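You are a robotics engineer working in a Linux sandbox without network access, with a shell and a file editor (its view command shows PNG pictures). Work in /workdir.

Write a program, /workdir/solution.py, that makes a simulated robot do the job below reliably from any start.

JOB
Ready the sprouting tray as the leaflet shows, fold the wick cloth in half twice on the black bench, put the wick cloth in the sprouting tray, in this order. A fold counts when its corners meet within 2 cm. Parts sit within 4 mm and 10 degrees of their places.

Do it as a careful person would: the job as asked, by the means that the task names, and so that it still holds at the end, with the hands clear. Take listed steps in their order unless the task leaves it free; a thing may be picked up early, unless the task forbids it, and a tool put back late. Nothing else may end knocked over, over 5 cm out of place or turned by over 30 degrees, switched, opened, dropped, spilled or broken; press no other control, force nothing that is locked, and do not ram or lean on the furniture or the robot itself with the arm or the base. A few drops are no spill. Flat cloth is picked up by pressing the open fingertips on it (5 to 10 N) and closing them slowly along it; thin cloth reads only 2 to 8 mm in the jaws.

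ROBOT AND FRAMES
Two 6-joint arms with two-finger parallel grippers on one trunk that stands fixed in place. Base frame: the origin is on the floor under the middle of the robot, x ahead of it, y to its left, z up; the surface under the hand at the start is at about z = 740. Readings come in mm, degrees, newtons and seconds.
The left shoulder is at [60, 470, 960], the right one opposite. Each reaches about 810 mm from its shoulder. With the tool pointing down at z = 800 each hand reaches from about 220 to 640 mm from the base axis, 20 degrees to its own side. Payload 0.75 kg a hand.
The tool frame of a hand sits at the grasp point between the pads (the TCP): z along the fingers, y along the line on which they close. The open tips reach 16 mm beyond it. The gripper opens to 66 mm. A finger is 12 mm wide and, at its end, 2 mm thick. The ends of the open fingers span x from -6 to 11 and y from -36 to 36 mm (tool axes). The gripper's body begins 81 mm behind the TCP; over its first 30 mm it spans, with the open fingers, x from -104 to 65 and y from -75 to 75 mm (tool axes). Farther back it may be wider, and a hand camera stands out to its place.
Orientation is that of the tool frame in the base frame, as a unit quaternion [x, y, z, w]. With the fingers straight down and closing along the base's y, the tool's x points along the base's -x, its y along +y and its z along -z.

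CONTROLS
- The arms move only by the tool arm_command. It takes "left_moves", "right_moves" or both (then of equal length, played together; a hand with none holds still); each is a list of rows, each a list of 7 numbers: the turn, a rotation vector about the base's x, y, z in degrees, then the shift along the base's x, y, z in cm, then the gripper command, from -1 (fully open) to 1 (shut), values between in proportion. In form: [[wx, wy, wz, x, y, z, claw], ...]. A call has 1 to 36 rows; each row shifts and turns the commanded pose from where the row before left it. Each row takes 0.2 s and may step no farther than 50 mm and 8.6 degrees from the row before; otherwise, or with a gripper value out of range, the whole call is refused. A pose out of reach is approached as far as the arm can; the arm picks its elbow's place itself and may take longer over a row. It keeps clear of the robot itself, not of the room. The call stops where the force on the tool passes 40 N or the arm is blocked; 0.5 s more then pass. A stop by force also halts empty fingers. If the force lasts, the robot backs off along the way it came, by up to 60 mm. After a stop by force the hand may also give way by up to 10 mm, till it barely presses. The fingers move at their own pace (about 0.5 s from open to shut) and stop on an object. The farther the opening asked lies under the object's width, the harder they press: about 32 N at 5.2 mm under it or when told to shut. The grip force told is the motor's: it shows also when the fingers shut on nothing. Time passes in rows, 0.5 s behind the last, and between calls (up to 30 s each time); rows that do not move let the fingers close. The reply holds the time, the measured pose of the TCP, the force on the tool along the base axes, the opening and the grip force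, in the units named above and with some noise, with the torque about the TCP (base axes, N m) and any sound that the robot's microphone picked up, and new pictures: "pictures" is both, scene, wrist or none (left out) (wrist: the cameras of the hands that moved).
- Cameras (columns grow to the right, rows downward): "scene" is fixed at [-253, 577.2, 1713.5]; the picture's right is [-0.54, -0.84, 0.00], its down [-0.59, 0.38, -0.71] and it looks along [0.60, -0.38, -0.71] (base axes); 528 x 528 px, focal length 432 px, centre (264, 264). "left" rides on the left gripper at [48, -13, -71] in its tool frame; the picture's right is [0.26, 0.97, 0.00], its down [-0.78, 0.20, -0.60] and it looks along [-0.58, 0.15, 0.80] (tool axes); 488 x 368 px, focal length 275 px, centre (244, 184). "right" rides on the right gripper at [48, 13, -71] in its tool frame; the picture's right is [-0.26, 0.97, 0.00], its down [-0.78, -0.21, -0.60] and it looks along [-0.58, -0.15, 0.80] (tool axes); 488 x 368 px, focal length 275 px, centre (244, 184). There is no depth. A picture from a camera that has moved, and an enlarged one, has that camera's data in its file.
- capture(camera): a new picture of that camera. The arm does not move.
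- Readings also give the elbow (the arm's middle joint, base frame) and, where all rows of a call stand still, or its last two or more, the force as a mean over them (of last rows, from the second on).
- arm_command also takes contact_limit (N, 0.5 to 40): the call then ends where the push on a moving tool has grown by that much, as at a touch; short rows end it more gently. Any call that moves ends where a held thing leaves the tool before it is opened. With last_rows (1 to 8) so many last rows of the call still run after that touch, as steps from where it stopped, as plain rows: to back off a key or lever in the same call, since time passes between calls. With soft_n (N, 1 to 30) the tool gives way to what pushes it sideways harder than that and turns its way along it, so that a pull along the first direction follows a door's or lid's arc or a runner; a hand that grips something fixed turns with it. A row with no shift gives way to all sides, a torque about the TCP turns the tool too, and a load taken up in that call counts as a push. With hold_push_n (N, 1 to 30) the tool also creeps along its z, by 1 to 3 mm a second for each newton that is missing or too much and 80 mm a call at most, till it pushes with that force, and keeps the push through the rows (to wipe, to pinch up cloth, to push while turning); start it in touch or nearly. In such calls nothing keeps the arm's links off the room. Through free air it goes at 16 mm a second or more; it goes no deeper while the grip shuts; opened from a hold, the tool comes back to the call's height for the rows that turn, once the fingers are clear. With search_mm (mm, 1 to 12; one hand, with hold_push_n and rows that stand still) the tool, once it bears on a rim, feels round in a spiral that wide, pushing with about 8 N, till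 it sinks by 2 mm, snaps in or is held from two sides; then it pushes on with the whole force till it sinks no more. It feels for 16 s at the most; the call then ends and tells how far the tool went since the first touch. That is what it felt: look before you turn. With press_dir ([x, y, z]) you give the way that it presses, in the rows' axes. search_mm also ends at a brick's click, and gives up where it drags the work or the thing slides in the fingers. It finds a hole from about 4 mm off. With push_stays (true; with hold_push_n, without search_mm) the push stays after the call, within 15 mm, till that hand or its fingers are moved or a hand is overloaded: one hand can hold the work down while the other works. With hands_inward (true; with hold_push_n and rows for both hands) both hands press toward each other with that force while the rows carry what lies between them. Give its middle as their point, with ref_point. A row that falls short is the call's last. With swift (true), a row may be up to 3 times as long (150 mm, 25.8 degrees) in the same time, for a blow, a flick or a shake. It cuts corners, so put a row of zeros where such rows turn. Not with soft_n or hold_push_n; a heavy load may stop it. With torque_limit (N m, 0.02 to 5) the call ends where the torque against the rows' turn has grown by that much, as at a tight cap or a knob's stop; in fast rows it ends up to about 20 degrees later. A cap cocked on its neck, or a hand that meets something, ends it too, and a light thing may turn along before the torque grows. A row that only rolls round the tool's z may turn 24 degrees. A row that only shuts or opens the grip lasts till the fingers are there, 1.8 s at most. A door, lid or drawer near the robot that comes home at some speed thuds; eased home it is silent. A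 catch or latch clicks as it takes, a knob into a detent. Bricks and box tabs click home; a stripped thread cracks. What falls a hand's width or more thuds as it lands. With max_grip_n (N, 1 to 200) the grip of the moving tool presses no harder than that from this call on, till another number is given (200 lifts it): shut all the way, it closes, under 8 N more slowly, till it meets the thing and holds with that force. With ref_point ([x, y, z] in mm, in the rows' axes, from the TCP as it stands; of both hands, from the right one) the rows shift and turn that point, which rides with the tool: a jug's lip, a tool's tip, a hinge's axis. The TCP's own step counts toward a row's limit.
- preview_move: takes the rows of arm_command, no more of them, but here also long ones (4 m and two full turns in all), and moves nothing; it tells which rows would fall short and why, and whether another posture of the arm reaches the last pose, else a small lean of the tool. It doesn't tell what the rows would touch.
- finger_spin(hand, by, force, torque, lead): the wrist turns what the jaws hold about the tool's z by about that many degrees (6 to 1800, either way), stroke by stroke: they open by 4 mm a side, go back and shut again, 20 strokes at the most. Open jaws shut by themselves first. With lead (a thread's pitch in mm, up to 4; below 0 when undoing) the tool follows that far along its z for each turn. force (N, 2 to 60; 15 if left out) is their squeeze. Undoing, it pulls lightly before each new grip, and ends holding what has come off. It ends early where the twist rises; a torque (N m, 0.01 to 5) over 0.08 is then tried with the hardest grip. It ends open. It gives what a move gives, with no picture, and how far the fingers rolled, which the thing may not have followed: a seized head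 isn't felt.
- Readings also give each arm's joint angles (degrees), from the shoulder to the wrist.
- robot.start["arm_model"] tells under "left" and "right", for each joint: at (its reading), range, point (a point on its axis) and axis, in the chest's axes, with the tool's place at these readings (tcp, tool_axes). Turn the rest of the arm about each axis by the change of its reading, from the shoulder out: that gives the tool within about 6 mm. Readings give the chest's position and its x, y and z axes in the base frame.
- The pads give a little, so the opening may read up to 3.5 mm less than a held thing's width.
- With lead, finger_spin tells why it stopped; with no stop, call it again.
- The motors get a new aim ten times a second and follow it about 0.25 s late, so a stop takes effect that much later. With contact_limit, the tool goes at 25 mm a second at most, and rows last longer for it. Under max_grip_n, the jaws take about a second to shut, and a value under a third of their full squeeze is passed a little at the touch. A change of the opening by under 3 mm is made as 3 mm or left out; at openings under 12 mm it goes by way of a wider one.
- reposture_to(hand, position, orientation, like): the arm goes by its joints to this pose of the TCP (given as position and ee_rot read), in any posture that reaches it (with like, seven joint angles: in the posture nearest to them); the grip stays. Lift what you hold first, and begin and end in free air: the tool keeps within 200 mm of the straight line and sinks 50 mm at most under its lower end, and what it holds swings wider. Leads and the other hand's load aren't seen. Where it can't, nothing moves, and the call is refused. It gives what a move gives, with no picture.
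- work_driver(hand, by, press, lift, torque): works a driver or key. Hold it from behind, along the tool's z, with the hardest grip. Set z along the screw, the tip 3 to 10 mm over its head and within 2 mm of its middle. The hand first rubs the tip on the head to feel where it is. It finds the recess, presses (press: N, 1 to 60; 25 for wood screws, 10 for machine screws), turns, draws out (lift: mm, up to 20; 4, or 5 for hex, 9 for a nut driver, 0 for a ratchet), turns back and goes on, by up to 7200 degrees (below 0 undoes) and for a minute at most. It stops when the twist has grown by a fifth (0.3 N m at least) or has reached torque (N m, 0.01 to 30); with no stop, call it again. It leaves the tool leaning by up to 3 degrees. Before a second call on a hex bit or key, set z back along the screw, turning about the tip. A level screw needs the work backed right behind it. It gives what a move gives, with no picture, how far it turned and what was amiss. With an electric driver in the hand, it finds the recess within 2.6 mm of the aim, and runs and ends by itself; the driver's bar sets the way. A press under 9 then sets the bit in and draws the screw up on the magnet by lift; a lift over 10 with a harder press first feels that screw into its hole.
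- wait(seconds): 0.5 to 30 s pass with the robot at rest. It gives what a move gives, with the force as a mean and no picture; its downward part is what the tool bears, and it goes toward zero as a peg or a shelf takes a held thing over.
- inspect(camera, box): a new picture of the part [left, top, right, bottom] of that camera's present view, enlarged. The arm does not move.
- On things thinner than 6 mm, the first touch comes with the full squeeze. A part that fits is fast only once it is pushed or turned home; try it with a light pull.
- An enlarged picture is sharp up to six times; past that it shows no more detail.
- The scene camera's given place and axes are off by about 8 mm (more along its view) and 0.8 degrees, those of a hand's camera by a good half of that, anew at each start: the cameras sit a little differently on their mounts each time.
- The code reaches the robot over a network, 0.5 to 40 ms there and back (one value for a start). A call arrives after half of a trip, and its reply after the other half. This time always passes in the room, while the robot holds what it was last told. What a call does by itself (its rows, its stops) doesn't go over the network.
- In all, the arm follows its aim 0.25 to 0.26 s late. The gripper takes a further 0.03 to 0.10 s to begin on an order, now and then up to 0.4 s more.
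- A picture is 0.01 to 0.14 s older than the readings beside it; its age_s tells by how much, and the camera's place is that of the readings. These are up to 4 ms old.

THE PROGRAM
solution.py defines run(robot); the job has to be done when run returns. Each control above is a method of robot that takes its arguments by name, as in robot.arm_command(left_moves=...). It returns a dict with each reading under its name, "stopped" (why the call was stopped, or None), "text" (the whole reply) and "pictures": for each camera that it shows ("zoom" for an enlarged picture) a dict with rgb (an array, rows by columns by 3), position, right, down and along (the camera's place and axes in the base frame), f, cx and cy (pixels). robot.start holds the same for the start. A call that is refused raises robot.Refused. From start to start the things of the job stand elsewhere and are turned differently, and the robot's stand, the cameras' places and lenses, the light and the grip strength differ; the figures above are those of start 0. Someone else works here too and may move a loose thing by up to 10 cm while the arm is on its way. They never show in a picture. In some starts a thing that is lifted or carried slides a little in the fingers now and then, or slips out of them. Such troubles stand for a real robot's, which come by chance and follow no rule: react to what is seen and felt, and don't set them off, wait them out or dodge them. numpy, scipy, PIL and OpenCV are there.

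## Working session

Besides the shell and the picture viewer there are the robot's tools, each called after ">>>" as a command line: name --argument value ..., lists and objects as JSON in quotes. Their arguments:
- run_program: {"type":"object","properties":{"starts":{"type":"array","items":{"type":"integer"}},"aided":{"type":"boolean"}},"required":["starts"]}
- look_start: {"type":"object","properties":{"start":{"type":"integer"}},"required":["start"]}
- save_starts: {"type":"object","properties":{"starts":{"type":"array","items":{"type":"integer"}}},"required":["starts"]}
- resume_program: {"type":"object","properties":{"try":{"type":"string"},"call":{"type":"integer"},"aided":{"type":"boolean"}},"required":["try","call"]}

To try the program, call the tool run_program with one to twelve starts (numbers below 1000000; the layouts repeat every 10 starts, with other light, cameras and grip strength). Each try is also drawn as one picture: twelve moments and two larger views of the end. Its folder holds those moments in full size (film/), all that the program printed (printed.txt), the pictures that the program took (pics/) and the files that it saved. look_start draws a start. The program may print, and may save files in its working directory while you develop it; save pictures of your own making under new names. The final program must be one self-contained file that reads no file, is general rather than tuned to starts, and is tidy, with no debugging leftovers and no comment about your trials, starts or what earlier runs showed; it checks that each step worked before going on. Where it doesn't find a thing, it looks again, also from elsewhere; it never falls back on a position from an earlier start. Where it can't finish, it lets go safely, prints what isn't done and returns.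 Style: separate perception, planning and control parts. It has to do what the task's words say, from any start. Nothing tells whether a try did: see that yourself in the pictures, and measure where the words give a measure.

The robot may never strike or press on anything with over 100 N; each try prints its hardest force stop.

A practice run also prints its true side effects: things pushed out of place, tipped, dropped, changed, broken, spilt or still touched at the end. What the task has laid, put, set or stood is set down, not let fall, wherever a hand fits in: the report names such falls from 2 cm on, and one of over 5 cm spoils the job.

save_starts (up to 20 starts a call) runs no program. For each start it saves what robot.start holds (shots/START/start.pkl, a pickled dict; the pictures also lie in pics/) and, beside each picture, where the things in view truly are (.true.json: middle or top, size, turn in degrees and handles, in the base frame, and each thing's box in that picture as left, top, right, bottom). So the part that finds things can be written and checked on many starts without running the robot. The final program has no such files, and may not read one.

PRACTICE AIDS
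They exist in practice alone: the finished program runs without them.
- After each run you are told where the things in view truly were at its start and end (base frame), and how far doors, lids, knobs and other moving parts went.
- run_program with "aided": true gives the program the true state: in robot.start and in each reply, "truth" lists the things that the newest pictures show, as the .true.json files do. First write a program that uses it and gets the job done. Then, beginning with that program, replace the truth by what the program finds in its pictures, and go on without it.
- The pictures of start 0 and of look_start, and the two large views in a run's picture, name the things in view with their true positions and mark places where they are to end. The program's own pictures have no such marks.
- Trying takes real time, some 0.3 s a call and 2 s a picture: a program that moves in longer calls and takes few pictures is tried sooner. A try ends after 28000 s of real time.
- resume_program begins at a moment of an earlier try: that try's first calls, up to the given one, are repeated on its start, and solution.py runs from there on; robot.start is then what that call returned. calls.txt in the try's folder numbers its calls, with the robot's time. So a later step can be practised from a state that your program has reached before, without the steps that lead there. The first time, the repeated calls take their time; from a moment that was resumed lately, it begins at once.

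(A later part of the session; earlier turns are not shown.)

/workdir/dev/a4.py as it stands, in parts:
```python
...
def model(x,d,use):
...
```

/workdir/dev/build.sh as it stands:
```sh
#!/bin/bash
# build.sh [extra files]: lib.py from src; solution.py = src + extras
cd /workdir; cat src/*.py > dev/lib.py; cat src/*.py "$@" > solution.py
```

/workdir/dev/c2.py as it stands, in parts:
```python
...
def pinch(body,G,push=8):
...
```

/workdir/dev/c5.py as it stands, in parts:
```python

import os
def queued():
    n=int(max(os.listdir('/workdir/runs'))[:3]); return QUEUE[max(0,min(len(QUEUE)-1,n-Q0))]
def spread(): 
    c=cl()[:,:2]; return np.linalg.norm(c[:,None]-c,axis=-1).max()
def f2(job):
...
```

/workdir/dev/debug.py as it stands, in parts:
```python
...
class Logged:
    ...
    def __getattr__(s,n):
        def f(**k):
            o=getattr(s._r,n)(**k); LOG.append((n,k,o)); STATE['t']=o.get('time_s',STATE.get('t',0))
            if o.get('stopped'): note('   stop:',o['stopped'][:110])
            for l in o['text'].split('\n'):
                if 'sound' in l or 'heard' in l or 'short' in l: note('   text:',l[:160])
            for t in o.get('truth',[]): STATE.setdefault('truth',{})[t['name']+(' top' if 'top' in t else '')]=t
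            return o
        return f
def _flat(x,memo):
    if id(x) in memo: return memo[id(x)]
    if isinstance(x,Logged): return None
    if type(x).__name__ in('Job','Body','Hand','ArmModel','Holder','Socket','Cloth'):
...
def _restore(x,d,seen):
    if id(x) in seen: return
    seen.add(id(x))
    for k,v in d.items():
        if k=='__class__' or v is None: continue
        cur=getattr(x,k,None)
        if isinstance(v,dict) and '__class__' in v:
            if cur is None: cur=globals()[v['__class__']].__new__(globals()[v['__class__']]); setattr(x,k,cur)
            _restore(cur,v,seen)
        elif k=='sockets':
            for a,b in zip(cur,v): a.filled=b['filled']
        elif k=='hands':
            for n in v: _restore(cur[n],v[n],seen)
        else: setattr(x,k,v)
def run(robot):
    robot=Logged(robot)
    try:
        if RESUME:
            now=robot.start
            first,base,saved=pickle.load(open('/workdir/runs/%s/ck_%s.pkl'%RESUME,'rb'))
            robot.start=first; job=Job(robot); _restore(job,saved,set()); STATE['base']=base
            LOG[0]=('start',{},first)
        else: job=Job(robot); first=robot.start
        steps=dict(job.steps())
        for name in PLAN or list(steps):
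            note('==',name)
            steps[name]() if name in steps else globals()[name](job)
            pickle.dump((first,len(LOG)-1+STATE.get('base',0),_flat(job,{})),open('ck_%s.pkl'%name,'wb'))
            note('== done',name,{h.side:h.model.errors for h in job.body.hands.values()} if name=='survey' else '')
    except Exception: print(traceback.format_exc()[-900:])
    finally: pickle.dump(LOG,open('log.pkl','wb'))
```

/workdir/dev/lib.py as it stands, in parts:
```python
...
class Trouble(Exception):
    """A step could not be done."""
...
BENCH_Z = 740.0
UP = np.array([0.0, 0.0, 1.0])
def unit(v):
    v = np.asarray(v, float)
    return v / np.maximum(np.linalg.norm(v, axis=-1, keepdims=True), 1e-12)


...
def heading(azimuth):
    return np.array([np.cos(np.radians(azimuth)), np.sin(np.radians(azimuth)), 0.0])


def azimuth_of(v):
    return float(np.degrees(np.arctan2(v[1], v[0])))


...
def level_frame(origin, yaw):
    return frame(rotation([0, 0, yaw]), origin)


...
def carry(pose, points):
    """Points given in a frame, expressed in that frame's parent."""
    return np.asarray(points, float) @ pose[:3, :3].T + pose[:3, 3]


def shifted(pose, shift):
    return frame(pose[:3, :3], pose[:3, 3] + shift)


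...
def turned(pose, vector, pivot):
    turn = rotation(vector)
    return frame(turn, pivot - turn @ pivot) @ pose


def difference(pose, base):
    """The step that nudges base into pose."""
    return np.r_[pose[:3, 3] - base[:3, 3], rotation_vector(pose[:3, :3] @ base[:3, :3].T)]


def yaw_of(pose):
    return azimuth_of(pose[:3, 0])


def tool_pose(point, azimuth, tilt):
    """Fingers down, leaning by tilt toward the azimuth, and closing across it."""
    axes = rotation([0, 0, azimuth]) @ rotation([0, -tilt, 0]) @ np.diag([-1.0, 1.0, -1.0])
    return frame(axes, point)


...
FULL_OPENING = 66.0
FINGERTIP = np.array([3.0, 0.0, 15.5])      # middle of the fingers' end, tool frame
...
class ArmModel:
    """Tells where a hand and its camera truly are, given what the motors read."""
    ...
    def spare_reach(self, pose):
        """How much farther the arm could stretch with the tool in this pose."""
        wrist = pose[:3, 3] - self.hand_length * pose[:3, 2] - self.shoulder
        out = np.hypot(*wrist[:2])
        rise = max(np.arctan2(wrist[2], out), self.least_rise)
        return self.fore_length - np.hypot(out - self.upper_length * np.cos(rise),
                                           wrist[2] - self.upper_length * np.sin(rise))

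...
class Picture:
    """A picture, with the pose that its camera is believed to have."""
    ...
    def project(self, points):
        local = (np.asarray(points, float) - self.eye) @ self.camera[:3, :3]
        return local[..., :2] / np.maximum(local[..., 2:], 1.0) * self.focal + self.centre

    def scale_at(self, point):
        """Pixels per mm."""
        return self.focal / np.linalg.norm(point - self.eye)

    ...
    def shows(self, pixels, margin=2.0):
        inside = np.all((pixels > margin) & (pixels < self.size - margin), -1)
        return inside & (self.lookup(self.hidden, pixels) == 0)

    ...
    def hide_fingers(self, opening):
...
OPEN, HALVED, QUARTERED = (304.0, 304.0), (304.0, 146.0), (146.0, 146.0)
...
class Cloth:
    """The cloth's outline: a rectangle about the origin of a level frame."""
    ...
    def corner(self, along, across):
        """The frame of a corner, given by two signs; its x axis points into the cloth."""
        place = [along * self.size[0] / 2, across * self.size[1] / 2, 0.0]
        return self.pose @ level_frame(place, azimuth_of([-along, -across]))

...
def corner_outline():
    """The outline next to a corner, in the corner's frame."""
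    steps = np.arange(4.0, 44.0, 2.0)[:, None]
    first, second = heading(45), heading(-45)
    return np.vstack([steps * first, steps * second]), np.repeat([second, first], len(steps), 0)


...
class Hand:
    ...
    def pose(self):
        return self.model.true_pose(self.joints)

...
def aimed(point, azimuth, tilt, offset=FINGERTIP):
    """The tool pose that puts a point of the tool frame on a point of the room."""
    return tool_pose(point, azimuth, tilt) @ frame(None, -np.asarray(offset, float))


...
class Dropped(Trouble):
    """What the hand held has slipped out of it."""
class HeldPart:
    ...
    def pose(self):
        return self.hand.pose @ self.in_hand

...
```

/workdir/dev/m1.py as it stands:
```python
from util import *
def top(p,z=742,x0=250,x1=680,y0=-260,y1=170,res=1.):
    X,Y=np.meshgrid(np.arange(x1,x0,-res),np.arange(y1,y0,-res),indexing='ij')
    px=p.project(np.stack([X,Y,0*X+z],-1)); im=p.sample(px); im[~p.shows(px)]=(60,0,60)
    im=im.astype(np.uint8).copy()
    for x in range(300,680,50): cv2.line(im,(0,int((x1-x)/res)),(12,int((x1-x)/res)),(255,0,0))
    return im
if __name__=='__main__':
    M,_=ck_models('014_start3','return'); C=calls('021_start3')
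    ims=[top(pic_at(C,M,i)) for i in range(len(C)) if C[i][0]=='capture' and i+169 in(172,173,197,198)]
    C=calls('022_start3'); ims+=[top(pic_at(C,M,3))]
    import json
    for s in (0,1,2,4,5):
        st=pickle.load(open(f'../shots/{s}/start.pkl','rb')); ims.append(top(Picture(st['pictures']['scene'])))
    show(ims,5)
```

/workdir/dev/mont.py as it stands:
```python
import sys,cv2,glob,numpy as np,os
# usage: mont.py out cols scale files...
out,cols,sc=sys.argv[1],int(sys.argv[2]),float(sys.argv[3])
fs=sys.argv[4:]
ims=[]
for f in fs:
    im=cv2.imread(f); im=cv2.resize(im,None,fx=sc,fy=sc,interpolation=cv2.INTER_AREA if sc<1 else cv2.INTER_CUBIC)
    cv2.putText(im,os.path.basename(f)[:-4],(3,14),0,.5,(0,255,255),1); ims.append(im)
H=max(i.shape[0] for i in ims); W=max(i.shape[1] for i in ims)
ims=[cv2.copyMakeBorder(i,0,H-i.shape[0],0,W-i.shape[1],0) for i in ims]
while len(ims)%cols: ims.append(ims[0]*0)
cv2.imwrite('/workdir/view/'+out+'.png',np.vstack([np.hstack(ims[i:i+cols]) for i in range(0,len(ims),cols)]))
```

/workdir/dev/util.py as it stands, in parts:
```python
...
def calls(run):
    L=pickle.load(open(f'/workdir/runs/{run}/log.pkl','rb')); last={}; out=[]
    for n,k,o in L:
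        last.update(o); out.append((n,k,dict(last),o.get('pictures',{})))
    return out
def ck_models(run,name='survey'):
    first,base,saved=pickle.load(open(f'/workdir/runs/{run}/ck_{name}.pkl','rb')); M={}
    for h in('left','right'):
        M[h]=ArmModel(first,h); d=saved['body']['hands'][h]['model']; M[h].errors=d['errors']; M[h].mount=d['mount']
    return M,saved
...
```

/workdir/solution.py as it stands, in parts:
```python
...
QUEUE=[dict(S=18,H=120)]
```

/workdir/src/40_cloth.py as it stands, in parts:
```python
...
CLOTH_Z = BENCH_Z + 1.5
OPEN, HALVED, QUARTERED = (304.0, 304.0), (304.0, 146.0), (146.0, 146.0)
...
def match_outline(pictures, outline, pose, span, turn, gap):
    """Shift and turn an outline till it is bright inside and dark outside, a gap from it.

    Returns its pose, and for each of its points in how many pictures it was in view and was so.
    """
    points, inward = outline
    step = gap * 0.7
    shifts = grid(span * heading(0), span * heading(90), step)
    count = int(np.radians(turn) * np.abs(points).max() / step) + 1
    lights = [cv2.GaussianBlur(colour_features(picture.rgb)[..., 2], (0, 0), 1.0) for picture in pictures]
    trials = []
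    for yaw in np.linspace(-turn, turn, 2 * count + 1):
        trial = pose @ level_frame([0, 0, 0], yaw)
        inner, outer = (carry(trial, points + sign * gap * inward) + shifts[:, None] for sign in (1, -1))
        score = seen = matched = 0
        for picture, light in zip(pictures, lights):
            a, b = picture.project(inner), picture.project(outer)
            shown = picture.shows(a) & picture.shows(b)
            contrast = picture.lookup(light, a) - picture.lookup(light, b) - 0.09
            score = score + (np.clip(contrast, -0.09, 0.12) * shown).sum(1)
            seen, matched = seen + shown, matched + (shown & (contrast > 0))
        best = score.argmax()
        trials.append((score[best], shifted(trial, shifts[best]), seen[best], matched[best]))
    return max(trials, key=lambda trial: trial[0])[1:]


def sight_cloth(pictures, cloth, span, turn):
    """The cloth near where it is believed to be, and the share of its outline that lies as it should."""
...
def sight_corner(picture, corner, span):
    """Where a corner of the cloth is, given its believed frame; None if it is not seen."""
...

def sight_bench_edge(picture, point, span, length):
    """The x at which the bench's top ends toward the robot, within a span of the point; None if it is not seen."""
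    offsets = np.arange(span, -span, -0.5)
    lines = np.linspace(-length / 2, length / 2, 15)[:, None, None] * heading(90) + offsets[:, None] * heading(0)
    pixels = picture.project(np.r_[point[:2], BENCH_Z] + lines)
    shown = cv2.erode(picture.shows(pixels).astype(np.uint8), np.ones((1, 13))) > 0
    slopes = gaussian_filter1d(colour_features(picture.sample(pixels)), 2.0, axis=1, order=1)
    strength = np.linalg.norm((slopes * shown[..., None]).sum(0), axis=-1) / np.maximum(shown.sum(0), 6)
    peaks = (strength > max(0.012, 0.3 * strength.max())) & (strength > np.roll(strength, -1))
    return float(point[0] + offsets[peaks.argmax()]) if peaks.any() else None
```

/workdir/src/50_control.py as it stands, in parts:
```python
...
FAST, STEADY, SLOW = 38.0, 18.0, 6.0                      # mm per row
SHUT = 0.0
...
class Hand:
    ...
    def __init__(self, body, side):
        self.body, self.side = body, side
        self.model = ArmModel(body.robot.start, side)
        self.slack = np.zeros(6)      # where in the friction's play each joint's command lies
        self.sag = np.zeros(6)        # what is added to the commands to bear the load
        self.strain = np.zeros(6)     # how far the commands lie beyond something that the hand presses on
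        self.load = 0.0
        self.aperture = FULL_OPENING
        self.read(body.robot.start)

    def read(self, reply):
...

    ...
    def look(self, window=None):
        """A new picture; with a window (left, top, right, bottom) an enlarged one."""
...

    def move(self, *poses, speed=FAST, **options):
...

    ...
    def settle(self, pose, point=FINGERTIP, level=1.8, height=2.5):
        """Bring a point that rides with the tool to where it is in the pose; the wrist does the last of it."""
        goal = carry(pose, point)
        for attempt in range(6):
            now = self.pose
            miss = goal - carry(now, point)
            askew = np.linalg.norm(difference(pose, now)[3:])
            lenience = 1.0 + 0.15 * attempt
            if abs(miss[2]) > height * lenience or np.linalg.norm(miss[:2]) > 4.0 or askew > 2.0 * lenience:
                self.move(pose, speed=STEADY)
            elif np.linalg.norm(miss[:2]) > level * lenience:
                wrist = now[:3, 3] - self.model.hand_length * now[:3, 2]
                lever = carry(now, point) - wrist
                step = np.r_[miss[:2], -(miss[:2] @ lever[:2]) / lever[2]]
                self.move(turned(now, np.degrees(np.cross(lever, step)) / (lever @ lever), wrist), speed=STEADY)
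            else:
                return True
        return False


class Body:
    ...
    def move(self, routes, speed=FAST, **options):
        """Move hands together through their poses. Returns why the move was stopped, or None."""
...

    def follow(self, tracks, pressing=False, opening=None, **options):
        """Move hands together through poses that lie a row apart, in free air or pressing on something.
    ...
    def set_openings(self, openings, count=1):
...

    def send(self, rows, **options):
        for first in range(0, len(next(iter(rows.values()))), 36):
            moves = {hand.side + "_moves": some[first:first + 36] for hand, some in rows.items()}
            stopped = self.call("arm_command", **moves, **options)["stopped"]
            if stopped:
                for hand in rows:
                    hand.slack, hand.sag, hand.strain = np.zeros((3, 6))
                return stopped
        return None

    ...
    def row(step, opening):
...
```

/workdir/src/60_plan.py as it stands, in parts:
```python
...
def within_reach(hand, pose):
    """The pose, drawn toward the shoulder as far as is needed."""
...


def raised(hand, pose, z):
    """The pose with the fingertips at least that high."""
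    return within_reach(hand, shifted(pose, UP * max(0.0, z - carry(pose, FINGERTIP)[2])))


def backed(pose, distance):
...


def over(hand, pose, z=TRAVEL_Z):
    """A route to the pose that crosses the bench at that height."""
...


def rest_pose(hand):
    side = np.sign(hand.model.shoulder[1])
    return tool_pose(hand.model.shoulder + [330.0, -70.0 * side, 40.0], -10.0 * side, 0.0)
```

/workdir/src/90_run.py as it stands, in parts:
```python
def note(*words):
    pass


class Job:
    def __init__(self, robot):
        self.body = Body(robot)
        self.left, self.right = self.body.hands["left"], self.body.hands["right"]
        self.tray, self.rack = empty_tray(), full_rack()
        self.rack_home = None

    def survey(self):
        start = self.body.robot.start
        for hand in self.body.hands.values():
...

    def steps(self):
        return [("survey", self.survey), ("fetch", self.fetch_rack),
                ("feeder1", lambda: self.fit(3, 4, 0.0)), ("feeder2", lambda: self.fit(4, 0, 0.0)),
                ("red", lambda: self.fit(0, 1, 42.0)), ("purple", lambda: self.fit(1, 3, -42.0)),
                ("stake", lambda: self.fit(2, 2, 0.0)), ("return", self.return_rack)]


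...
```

View /workdir/view/a.png

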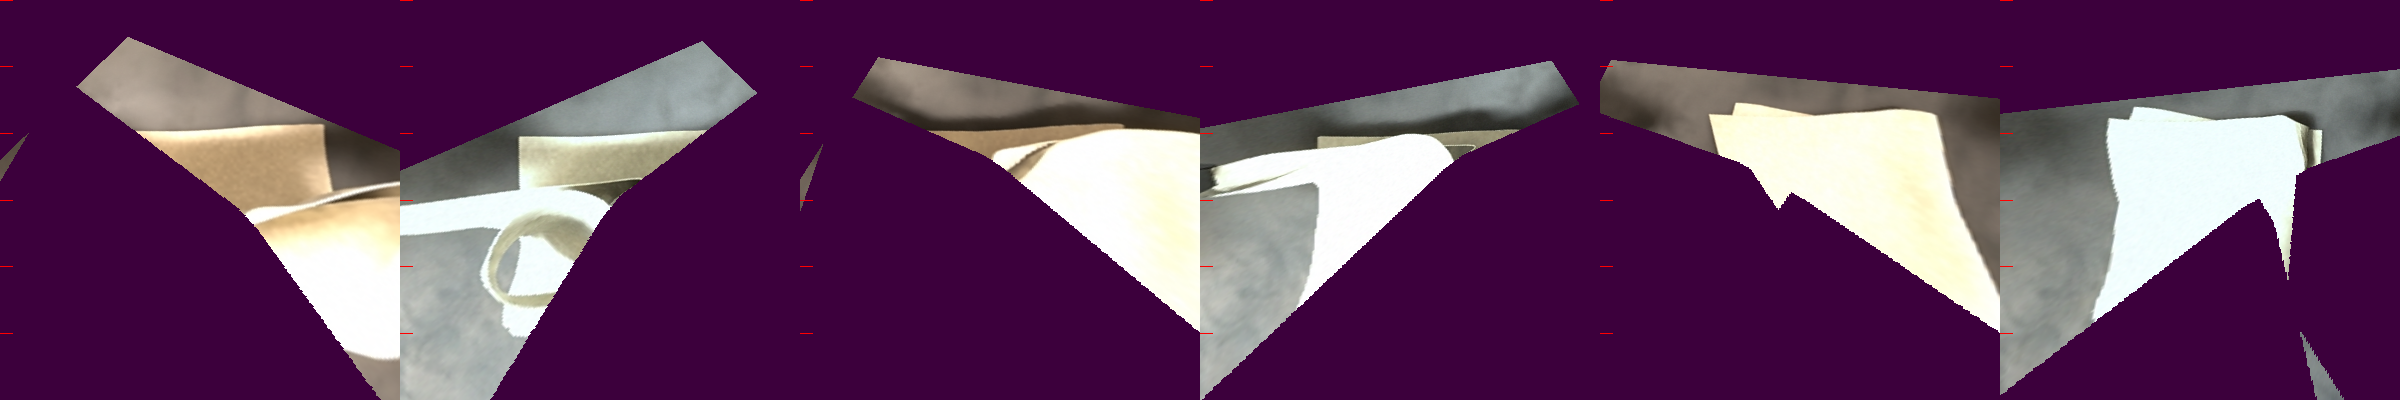

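```bash
cd /workdir/dev; cat > m4.py <<'E'
from m1 import *
M,_=ck_models('014_start3','return')
C=calls('048_start3'); data=C[3][3]['left']
def leaned(pose,vector): return turned(pose,vector,carry(pose,FINGERTIP))
def vis(side,pose,corner,opening):
    p=Picture(data,pose@M[side].mount); p.tool=pose; p.hide_fingers(opening)
    pts,inw=corner_outline(); ok=np.ones(len(pts),bool)
    for s in (-6,6): ok&=p.shows(p.project(carry(corner,pts+s*inw)))
    return [int(h.sum()) for h in np.split(ok,2)]
c=Cloth(level_frame([0,0,741],0),OPEN)
for off in (20,40,60):
  for daz in (-15,0,15):
    print(off,daz,[vis(side,aimed([0,sg*(152+off),741+190],-sg*(90+daz),0),c.corner(i,sg),46) for side,sg in(('left',1),('right',-1)) for i in(-1,1)])
c=Cloth(level_frame([0,0,741],0),HALVED)
for k in (105,120,135,150,160):
  a=np.radians(k)
  for spin,lean in ((k*160/180,40+25*np.sin(a)),(k,40),(160,40),(175,40),(160,55)):
    print(k,round(spin),round(lean),[vis(side,leaned(aimed([-134*np.cos(a),sg*55,741+120*np.sin(a)],sg*spin,0),[-sg*lean,0,0]),c.corner(1,sg),1) for side,sg in(('left',1),('right',-1))])
E
python3 m4.py
```

```text
20 -15 [[0, 5], [7, 20], [5, 0], [20, 12]]
20 0 [[20, 20], [20, 20], [20, 20], [20, 20]]
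20 15 [[20, 16], [20, 20], [18, 20], [20, 20]]
40 -15 [[8, 15], [0, 9], [15, 9], [20, 2]]
40 0 [[20, 20], [17, 20], [20, 20], [20, 20]]
40 15 [[20, 6], [20, 20], [8, 20], [20, 20]]
60 -15 [[20, 20], [0, 10], [20, 20], [2, 0]]
60 0 [[20, 16], [7, 20], [18, 20], [20, 13]]
60 15 [[0, 0], [20, 20], [0, 0], [20, 20]]
105 93 64 [[0, 0], [0, 0]]
105 105 40 [[20, 10], [11, 20]]
105 160 40 [[0, 0], [0, 0]]
105 175 40 [[0, 0], [0, 0]]
105 160 55 [[0, 0], [0, 0]]
120 107 62 [[3, 0], [0, 4]]
120 120 40 [[20, 18], [18, 20]]
120 160 40 [[0, 2], [3, 0]]
120 175 40 [[0, 0], [0, 0]]
120 160 55 [[0, 3], [0, 0]]
135 120 58 [[15, 0], [0, 15]]
135 135 40 [[20, 17], [18, 20]]
135 160 40 [[0, 16], [16, 0]]
135 175 40 [[0, 7], [7, 0]]
135 160 55 [[0, 17], [16, 0]]
150 133 52 [[20, 0], [0, 20]]
150 150 40 [[20, 14], [14, 20]]
150 160 40 [[20, 19], [19, 20]]
150 175 40 [[0, 20], [20, 0]]
150 160 55 [[20, 15], [15, 20]]
160 142 49 [[20, 2], [2, 20]]
160 160 40 [[20, 11], [11, 20]]
160 160 40 [[20, 11], [11, 20]]
160 175 40 [[20, 17], [17, 20]]
160 160 55 [[20, 8], [8, 20]]
```

```bash
cd /workdir; python3 - <<'E'
import re
p='src/40_cloth.py'; s=open(p).read()
s=s.replace('''def sight_bench_edge(''','''def sight_hem(picture, point, inward, span):
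    """Where the cloth's edge crosses the line through the point along the inward direction."""
    outline = (np.linspace(-12, 12, 9)[:, None] * heading(90), np.tile(heading(0), (9, 1)))
    pose, _, matched = match_outline([picture], outline, level_frame(point, azimuth_of(inward)), span, 0.0, 2.0)
    return point + inward * ((pose[:3, 3] - point) @ inward) * (matched.sum() >= 5)


def sight_bench_edge(''')
s=s.replace('count = int(np.radians(turn) * np.abs(points).max() / step) + 1','count = int(np.ceil(np.radians(turn) * np.abs(points).max() / step))')
open(p,'w').write(s)

p='src/50_control.py'; s=open(p).read()
s=s.replace('''        self.model = ArmModel(body.robot.start, side)
''','''        self.sign = 1.0 if side == "left" else -1.0
        self.model = ArmModel(body.robot.start, side)
''')
s=s.replace('''                self.move(pose, speed=STEADY)
            elif''','''                stopped = self.move(pose, speed=STEADY)
            elif''')
s=s.replace('''                self.move(turned(now, np.degrees(np.cross(lever, step)) / (lever @ lever), wrist), speed=STEADY)
            else:
                return True
        return False''','''                turn = np.degrees(np.cross(lever, step)) / (lever @ lever)
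                stopped = self.move(turned(now, turn, wrist), speed=STEADY)
            else:
                return True
            if stopped:
                break
        return False''')
s=s.replace('''    def send(self, rows''','''    def pinch(self, hands, push):
        """Press the open fingertips on what is under them and close them slowly along it."""
        for _ in range(3):
            for hand in hands:
                hand.load = -push
            self.follow({hand: [hand.pose] * 2 for hand in hands}, pressing=True)
            count = max(int((max(hand.opening for hand in hands) - 14.0) / 7.0) + 1, 1)
            rows = {}
            for hand in hands:
                widths = np.linspace(hand.opening, min(hand.opening, 14.0), count + 1)[1:]
                rows[hand] = [self.row(np.zeros(6), width) for width in (*widths, SHUT)]
            stopped = self.send(rows)
            for hand in hands:
                hand.load, hand.aperture = 0.0, max(hand.opening, 12.0) if stopped else SHUT
            if not stopped:
                return

    def send(self, rows''')
open(p,'w').write(s)

p='src/60_plan.py'; s=open(p).read()
s=s.replace('''def raised(''','''def leaned(pose, vector):
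    return turned(pose, vector, carry(pose, FINGERTIP))


def eased(hand, pose, toward, spare=15.0):
    """The pose, with the wrist swung about the fingertips toward a direction as far as is needed to reach it."""
    for angle in range(60):
        trial = leaned(pose, np.cross(UP, unit(toward)) * angle)
        if hand.model.spare_reach(trial) > spare:
            break
    return trial


def raised(''')
s=s.replace('''    side = np.sign(hand.model.shoulder[1])
    return tool_pose(hand.model.shoulder + [330.0, -70.0 * side, 40.0], -10.0 * side, 0.0)''','''    return tool_pose(hand.model.shoulder + [330.0, -70.0 * hand.sign, 40.0], -10.0 * hand.sign, 0.0)''')
open(p,'w').write(s)
E
cat > src/80_cloth.py <<'E'
# ============================================================================
# The job: folding the cloth and laying it in the tray
# ============================================================================

PINCH_OPENING = 46.0
PINCH_PUSH = 8.0
HOLDS_CLOTH = 0.5       # the least opening of jaws with cloth in them
OVERHANG = 37.0         # of the halved cloth over the bench's edge, where the fingers can take it by its faces


def check_cloth_held(hands):
    if any(hand.opening < HOLDS_CLOTH for hand in hands):
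        raise Dropped("the wick cloth slipped out of the fingers")


def find_bench_edge(hand):
    """The x of the bench's edge next to the robot."""
    for x, y in ((310, 240), (260, 300), (380, 200)):
        hand.move(*over(hand, aimed([x, hand.sign * y, 900.0], -90.0 * hand.sign, 0.0)))
        edge = sight_bench_edge(hand.look(), [x - 25.0, hand.sign * (y - 20.0)], 45.0, 60.0)
        if edge is not None:
            return edge
    raise Trouble("the bench's edge was not found")


def find_open_cloth(body, cloth):
    """Each hand looks at the cloth from over its own side of it. Returns the cloth and the hands' pictures."""
    hands = list(body.hands.values())
    elsewhere = [[-90, 0, 0], [90, 90, 0], [0, -180, 0]]
    for hand in hands:
        hand.aperture = PINCH_OPENING
    for _ in range(6):
        lookouts = {hand: cloth.pose @ aimed([0.0, hand.sign * (OPEN[1] / 2 + 25), 190.0], -90.0 * hand.sign, 0.0)
                    for hand in hands}
        body.move({hand: over(hand, within_reach(hand, pose)) for hand, pose in lookouts.items()})
        pictures = {hand: hand.look() for hand in hands}
        found, share = sight_cloth(list(pictures.values()), cloth, 130.0, 45.0)
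        note("cloth", found.middle, yaw_of(found.pose), share)
        if share > 0.75:
            near = np.abs(difference(found.pose, cloth.pose) / [25, 25, 25, 10, 10, 10]).max() < 1.0
            cloth = Cloth(level_frame(found.middle, (yaw_of(found.pose) + 45.0) % 90.0 - 45.0), OPEN)
            if near:
                return cloth, pictures
        elif elsewhere:
            cloth = Cloth(shifted(cloth.pose, elsewhere.pop(0)), OPEN)
        else:
            break
    raise Trouble("the wick cloth was not found lying flat")


def corner_place(picture, cloth, along, across, span):
    """Where a corner is by this picture, else by the cloth's outline."""
    corner = cloth.corner(along, across)
    place = sight_corner(picture, corner, span)
    note("  corner", along, across, corner[:3, 3], place)
    return corner[:3, 3] if place is None else place


def side_grip(hand, cloth, picture):
    """The pose in which a hand pinches the middle of the cloth's edge on its side."""
    near, far = (corner_place(picture, cloth, along, hand.sign, 15.0) for along in (-1, 1))
    azimuth = azimuth_of(far - near) - 90.0 * hand.sign
    hem = sight_hem(picture, (near + far) / 2, heading(azimuth), 12.0)
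    note("  hem", hem)
    return eased(hand, aimed(hem + 10.0 * heading(azimuth) + UP, azimuth, 0.0), -heading(azimuth), 20.0)


def pinch_up(body, grips):
    """Pinch flat cloth with each hand in its pose. Returns whether they all have it."""
    body.move({hand: [shifted(pose, UP * 30)] for hand, pose in grips.items()})
    body.move({hand: [shifted(pose, UP * 12)] for hand, pose in grips.items()}, SLOW)
    for hand, pose in grips.items():
        hand.settle(shifted(pose, UP * 10), level=1.5, height=4.0)
    body.move({hand: [pose] for hand, pose in grips.items()}, SLOW)
    body.pinch(list(grips), PINCH_PUSH)
    for hand, pose in grips.items():
        note("pinched", hand.side, difference(hand.pose, pose), hand.opening, hand.force)
    return all(hand.opening >= HOLDS_CLOTH for hand in grips)


def let_go(body, hands, rise=70.0):
    body.set_openings({hand: 24.0 for hand in hands})
    body.move({hand: [within_reach(hand, shifted(hand.pose, UP * rise))] for hand in hands}, 2 * SLOW)


def fold_first(body, cloth, bench_edge):
    """Lift the cloth by the middles of two edges, so that its halves hang together, and lay it down doubled.

    It is laid with one end over the bench's edge. Returns the halved cloth.
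    """
    left, right = hands = list(body.hands.values())
    for _ in range(4):
        cloth, pictures = find_open_cloth(body, cloth)
        if pinch_up(body, {hand: side_grip(hand, cloth, pictures[hand]) for hand in hands}):
            break
        let_go(body, hands)
    else:
        raise Trouble("the wick cloth could not be pinched up")
    start, half = (left.tip + right.tip) / 2, np.linalg.norm(left.tip - right.tip) / 2
    yaw = azimuth_of(left.tip - right.tip) - 90.0
    x, y = bench_edge - OVERHANG + 12.0 + half, 48.0

    def holding(hand, place, turn):
        point = [*place[:2], CLOTH_Z + place[2]] + hand.sign * half * heading(90.0 + turn)
        return eased(hand, aimed(point, turn - 90.0 * hand.sign, 0.0), [0, 1, 0] if hand is left else [-0.25, -1, 0])

    lifting = [((*start[:2], 60), yaw), ((x + 35, y - 88, 160), 10), ((x, y - 68, 160), 50), ((x, y - 48, 160), 90),
               ((x, y, 155), 90)]
    laying = [((x, y - gone, height), 90) for gone, height in ((25, 127), (80, 75), (140, 18), (168, 8))]
    for path in (lifting, laying):
        body.move({hand: [holding(hand, *stage) for stage in path] for hand in hands}, STEADY)
        note("film")
        check_cloth_held(hands)
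    let_go(body, hands)
    halved = Cloth(level_frame([x, y - 105.0, CLOTH_Z], 0.0), HALVED)
    for hand in hands:
        hand.aperture = FULL_OPENING
    body.move({hand: [holding(hand, (x, y - 105, 150), 90)] for hand in hands})
    halved, share = sight_cloth([hand.look() for hand in hands], halved, 50.0, 15.0)
    note("halved", halved.middle, yaw_of(halved.pose), share)
    return halved


FLAP_LEAN = 40.0


def flap_pose(hand, point, spin, lean=FLAP_LEAN):
    """The hand reaches in from its side of the halved cloth, rolled about its own axis by the spin."""
    return eased(hand, leaned(aimed(point, hand.sign * spin, 0.0), [-hand.sign * lean, 0, 0]), [-1, 0, 0], 5.0)


def take_flap(body, cloth, bench_edge):
    """Each hand takes a corner of the overhanging end by its faces. Returns where the corners were."""
    left, right = hands = list(body.hands.values())
    bite, height = {left: 18.0, right: 8.0}, {left: 0.0, right: 3.0}
    routes = {}
    for hand in hands:
        hand.aperture = 50.0
        hover = backed(flap_pose(hand, cloth.corner(-1, hand.sign)[:3, 3] + [12.0, 0.0, 0.0], 0.0), 60.0)
        between = tool_pose((hand.tip + hover[:3, 3]) / 2, yaw_of(hand.pose @ level_frame([0, 0, 0], 180)) % 270 / 2
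                            if hand is right else 0.0, 0.0)
        routes[hand] = [raised(hand, shifted(between, [0, hand.sign * 110, 0]), 880.0), raised(hand, hover, 850.0), hover]
    body.move(routes)
    corners, grips = {}, {}
    for hand in hands:
        picture = hand.look()
        corners[hand] = corner = corner_place(picture, cloth, -1, hand.sign, 22.0)
        edge = sight_bench_edge(picture, [bench_edge + 3.0, corner[1] + hand.sign * 30.0], 12.0, 36.0) or bench_edge
        note("  edge", edge)
        grips[hand] = flap_pose(hand, [edge - 22.0, corner[1] - hand.sign * bite[hand], BENCH_Z + height[hand]], 0.0)
    body.move({hand: [backed(pose, 42.0)] for hand, pose in grips.items()}, STEADY)
    for hand, pose in grips.items():
        hand.settle(backed(pose, 42.0), level=2.5, height=3.0)
    body.move({hand: [pose] for hand, pose in grips.items()}, SLOW, contact_limit=25.0)
    for hand, pose in grips.items():
        note("at", difference(hand.pose, pose), hand.force); hand.look()
    body.set_openings({hand: SHUT for hand in hands}, 4)
    for hand in hands:
        note("closed", hand.opening); hand.look()
    check_cloth_held(hands)
    return corners


def fold_second(body, cloth, bench_edge):
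    """Turn the overhanging end of the halved cloth over onto its other end. Returns the quartered cloth."""
    left, right = hands = list(body.hands.values())
    corners = take_flap(body, cloth, bench_edge)
    along = cloth.pose[:3, 0]
    starts = {hand: hand.tip for hand in hands}

    def goal(hand, far_corner):
        offset = starts[hand] - corners[hand]
        point = far_corner + offset - 2 * (offset @ along) * along
        return np.r_[point[:2], BENCH_Z + (10.0 if hand is left else 14.0)]

    def swing(goals, angles):
        routes = {hand: [] for hand in hands}
        for angle in angles:
            rise, share = np.sin(np.radians(angle)), (1 - np.cos(np.radians(angle))) / 2
            spin = np.interp(angle, (0, 90, 145, 180), (0, 85, 155, 165))
            lean = FLAP_LEAN + np.interp(angle, (0, 60, 105, 145), (0, 22, 22, 0))
            for hand in hands:
                point = starts[hand] + (goals[hand] - starts[hand]) * share + UP * 115.0 * rise
                routes[hand].append(flap_pose(hand, point, spin, lean))
        body.move(routes, STEADY)
        note("film")
        check_cloth_held(hands)
        return routes

    far = {hand: corners[hand] + along * HALVED[0] for hand in hands}
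    swing({hand: goal(hand, far[hand]) for hand in hands}, (15, 30, 45, 60, 75, 90))
    swing({hand: goal(hand, far[hand]) for hand in hands}, (105, 120, 135, 145))
    for hand in hands:
        seen = sight_corner(hand.look(), level_frame(far[hand], yaw_of(cloth.corner(1, hand.sign))), 25.0)
        note("  far corner", far[hand], seen)
        far[hand] = far[hand] if seen is None else seen
    routes = swing({hand: goal(hand, far[hand]) for hand in hands}, (160, 172, 180))
    for hand in hands:
        note("placed", difference(hand.pose, routes[hand][-1]), hand.force)
    body.set_openings({hand: 14.0 for hand in hands}, 2)
    body.move({hand: [shifted(hand.pose, [0, hand.sign * 30, 8]), shifted(hand.pose, [0, hand.sign * 45, 50])]
               for hand in hands}, 1.5 * SLOW)
    quartered = Cloth(level_frame((far[left] + far[right]) / 2 - along * QUARTERED[0] / 2, yaw_of(cloth.pose)), QUARTERED)
    for hand in hands:
        hand.aperture = FULL_OPENING
    body.move({hand: [flap_pose(hand, quartered.middle + [10, hand.sign * 110, 150], 120.0, 15.0)] for hand in hands})
    quartered, share = sight_cloth([hand.look() for hand in hands], quartered, 30.0, 10.0)
    note("quartered", quartered.middle, yaw_of(quartered.pose), share)
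    return quartered


E
python3 - <<'E'
p='/workdir/src/90_run.py'; s=open(p).read()
s=s.replace('''        self.rack_home = None
''','''        self.rack_home = None
        self.cloth = Cloth(level_frame([480.0, -50.0, CLOTH_Z], 0.0), OPEN)
        self.bench_edge = None
''')
s=s.replace('''    def steps(self):''','''    def fold_once(self):
        self.bench_edge = find_bench_edge(self.left)
        note("bench edge", self.bench_edge)
        self.cloth = fold_first(self.body, self.cloth, self.bench_edge)

    def fold_again(self):
        self.cloth = fold_second(self.body, self.cloth, self.bench_edge)

    def steps(self):''')
s=s.replace('''("return", self.return_rack)]''','''("return", self.return_rack),
                ("first", self.fold_once), ("second", self.fold_again)]''')
open(p,'w').write(s)
p='/workdir/dev/debug.py'; s=open(p).read()
s=s.replace('''def note(*words):
''','''def note(*words):
    if words[0]=='film':
        if FILM:
            r=STATE['robot']; p=Picture(r.start['pictures']['scene']); X=np.array(words[1] if len(words)>1 else (420,-50,770),float); c=p.project(X); h=230*p.scale_at(X)
            r.inspect(camera='scene',box=[int(c[0]-h),int(c[1]-h),int(c[0]+h),int(c[1]+h)])
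        return
''')
s=s.replace('''            return o
''','''            for t in o.get('truth',[]):
                if t['name']=='wick cloth' and o.get('pictures'):
                    c=np.array(t['own_corners']); line='   TRUE %s top %d open %.2f spread %.0f'%(str(c.astype(int).tolist()).replace(' ',''),t['top_z'],t['lies_open'],np.linalg.norm(c[:,None,:2]-c[:,:2],axis=-1).max())
                    if line!=STATE.get('line'): STATE['line']=line; note(line)
            return o
''')
s=s.replace("robot=Logged(robot)\n","robot=STATE['robot']=Logged(robot)\n")
s=s.replace("elif k=='hands':","elif k=='cloth': x.cloth=Cloth(v['pose'],tuple(v['size']))\n        elif k=='hands':")
s=s.replace("if isinstance(v,dict) and '__class__' in v:","if isinstance(v,dict) and '__class__' in v and k!='cloth':")
s=s.replace("pickle.dump((first,","note('film'); pickle.dump((first,")
s+='''
import os
def queued():
    n=int(max(os.listdir('/workdir/runs'))[:3]); return QUEUE[max(0,min(len(QUEUE)-1,n-Q0))]
'''
open(p,'w').write(s)
E
cat > dev/cfg.py <<'E'
RESUME=('014_start3','return'); PLAN=['first','second']; FILM=True
E
dev/build.sh dev/debug.py dev/cfg.py; python3 -c "import solution"
```

```text
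(no output)
```

>>> resume_program --try "014_start3" --call 169 --aided true

```text
start 3: the program ran to its end; ended at 318 s after 46 calls; force stops 0; side effects: none; picture: runs/050_start3/film.png
truly, at the start (base frame, mm): sprouting tray middle [488.0, -394.0, 753.0], turned -87.0 degrees; drip feeder middle [664.0, 218.0, 789.0], turned -105.0 degrees; dial thermometer middle [479.0, 269.0, 769.0], turned -105.0 degrees; name stake middle [571.0, 244.0, 774.0], turned -105.0 degrees; moisture meter middle [525.0, 256.0, 769.0], turned -105.0 degrees; drip feeder middle [618.0, 231.0, 789.0], turned -105.0 degrees; wick cloth middle [486.0, -56.0, 740.0], its own corners [[325.0, 97.0, 741.0], [333.0, -206.0, 741.0], [637.0, -203.0, 741.0], [629.0, 99.0, 741.0]], 100% lying open; black bench top [615.0, -95.0, 740.0], turned -90.0 degrees; sprouting tray top [466.0, -395.0, 744.0], turned -87.0 degrees
truly, at the end (base frame, mm): sprouting tray middle [486.0, -394.0, 753.0], turned -87.0 degrees; drip feeder middle [591.0, -296.0, 789.0], turned -86.0 degrees; dial thermometer middle [593.0, -342.0, 769.0], turned -86.0 degrees; name stake middle [596.0, -388.0, 774.0], turned -87.0 degrees; moisture meter middle [598.0, -434.0, 769.0], turned -88.0 degrees; drip feeder middle [601.0, -479.0, 789.0], turned -87.0 degrees; wick cloth middle [455.0, -65.0, 747.0], its own corners [[425.0, -93.0, 752.0], [516.0, 13.0, 741.0], [520.0, 15.0, 742.0], [535.0, -13.0, 748.0]], 27% lying open; black bench top [615.0, -95.0, 740.0], turned -90.0 degrees; sprouting tray top [465.0, -395.0, 744.0], turned -87.0 degrees; socket block middle [570.0, 246.0, 753.0], turned -105.0 degrees; leaflet middle [820.0, -319.0, 873.0], turned -84.0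 degrees
```

```bash
cd /workdir; cat runs/050_start3/notes.txt runs/050_start3/printed.txt | cut -c1-170; python3 dev/mont.py a 5 0.8 $(ls runs/050_start3/pics/*.png | grep -v scene | tail -24)
```

```text
[169 0s] == first
[171 238s]    TRUE [[322,93,741],[333,-206,741],[637,-202,741],[626,100,741]] top 743 open 1.00 spread 432
[171 238s] bench edge 270.00
[174 242s] cloth [482.8 -55.6 741.5] 2.21 1.00
[174 242s]   corner -1 1.00 [325.   90.4 741.5] [328.4  96.  741.5]
[174 242s]   corner 1 1.00 [628.8 102.2 741.5] [628.5 105.1 741.5]
[174 242s]   hem [478.6  96.1 741.5]
[174 242s]   corner -1 -1.00 [ 336.8 -213.4  741.5] [ 333.6 -201.3  741.5]
[174 242s]   corner 1 -1.00 [ 640.6 -201.6  741.5] [ 637.4 -198.1  741.5]
[174 242s]   hem [ 485.6 -207.1  741.5]
[180 258s] pinched left [-1.8 -1.9 -1.6  0.1 -0.3 -0.5] 4.80 [-2.3  3.  11.4]
[180 258s] pinched right [ 0.9  0.9 -1.2  0.2  0.2 -0.6] 2.00 [-1.9 -2.  11. ]
[183 268s]    TRUE [[224,39,760],[527,41,751],[534,51,759],[232,41,762]] top 909 open 0.12 spread 310
[185 272s]    TRUE [[231,7,714],[524,7,741],[531,8,742],[235,15,722]] top 764 open 0.51 spread 300
[189 277s]    TRUE [[239,8,708],[525,7,741],[531,8,742],[237,15,721]] top 755 open 0.52 spread 294
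[190 277s] halved [379.7 -54.2 741.5] -1.00 0.84
[191 277s] == done first 
[191 277s] == second
[193 285s]   corner -1 1.00 [229.   21.4 741.5] [239.3  25.2 741.5]
[193 285s]   edge 268.00
[194 285s]   corner -1 -1.00 [ 226.4 -124.5  741.5] [ 231.3 -122.5  741.5]
[194 285s]   edge 265.50
[196 289s] at [ 0.  -0.1 -0.7 -0.1  0.3  0.4] [-1.4  4.6  4.9]
[197 289s] at [-0.2 -1.4  0.3  0.1 -0.  -0.1] [-1.2 -3.4  4.9]
[199 291s] closed 1.60
[200 291s]    TRUE [[243,4,695],[511,1,741],[515,2,742],[244,-3,733]] top 761 open 0.48 spread 272
[200 291s] closed 2.00
[201 291s]    TRUE [[241,4,695],[511,1,741],[515,2,742],[244,-3,733]] top 761 open 0.48 spread 274
[203 298s]    TRUE [[286,-93,778],[509,2,741],[512,3,742],[384,-10,851]] top 877 open 0.32 spread 246
[205 304s]    TRUE [[409,-110,767],[509,2,741],[513,3,742],[502,-12,807]] top 827 open 0.24 spread 154
[206 304s]   far corner [543.3  19.9 741.5] [516.3   7.7 741.5]
[207 304s]   far corner [ 535.3 -127.8  741.5] [ 515.2 -143.3  741.5]
[209 306s]    TRUE [[404,-94,752],[509,2,741],[513,3,741],[502,-24,747]] top 778 open 0.24 spread 146
[209 306s] placed [-3.7 -2.3  2.5  0.  -0.   0.2] [-10.2   5.    3.8]
[209 306s] placed [-2.8  2.7  0.5 -0.  -0.1  0. ] [-6.3 -0.7  3.8]
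[213 318s]    TRUE [[425,-93,752],[516,13,741],[520,15,742],[535,-13,748]] top 777 open 0.27 spread 144
[214 318s] quartered [452.8 -52.1 741.5] -1.00 0.96
[215 318s] == done second 
```

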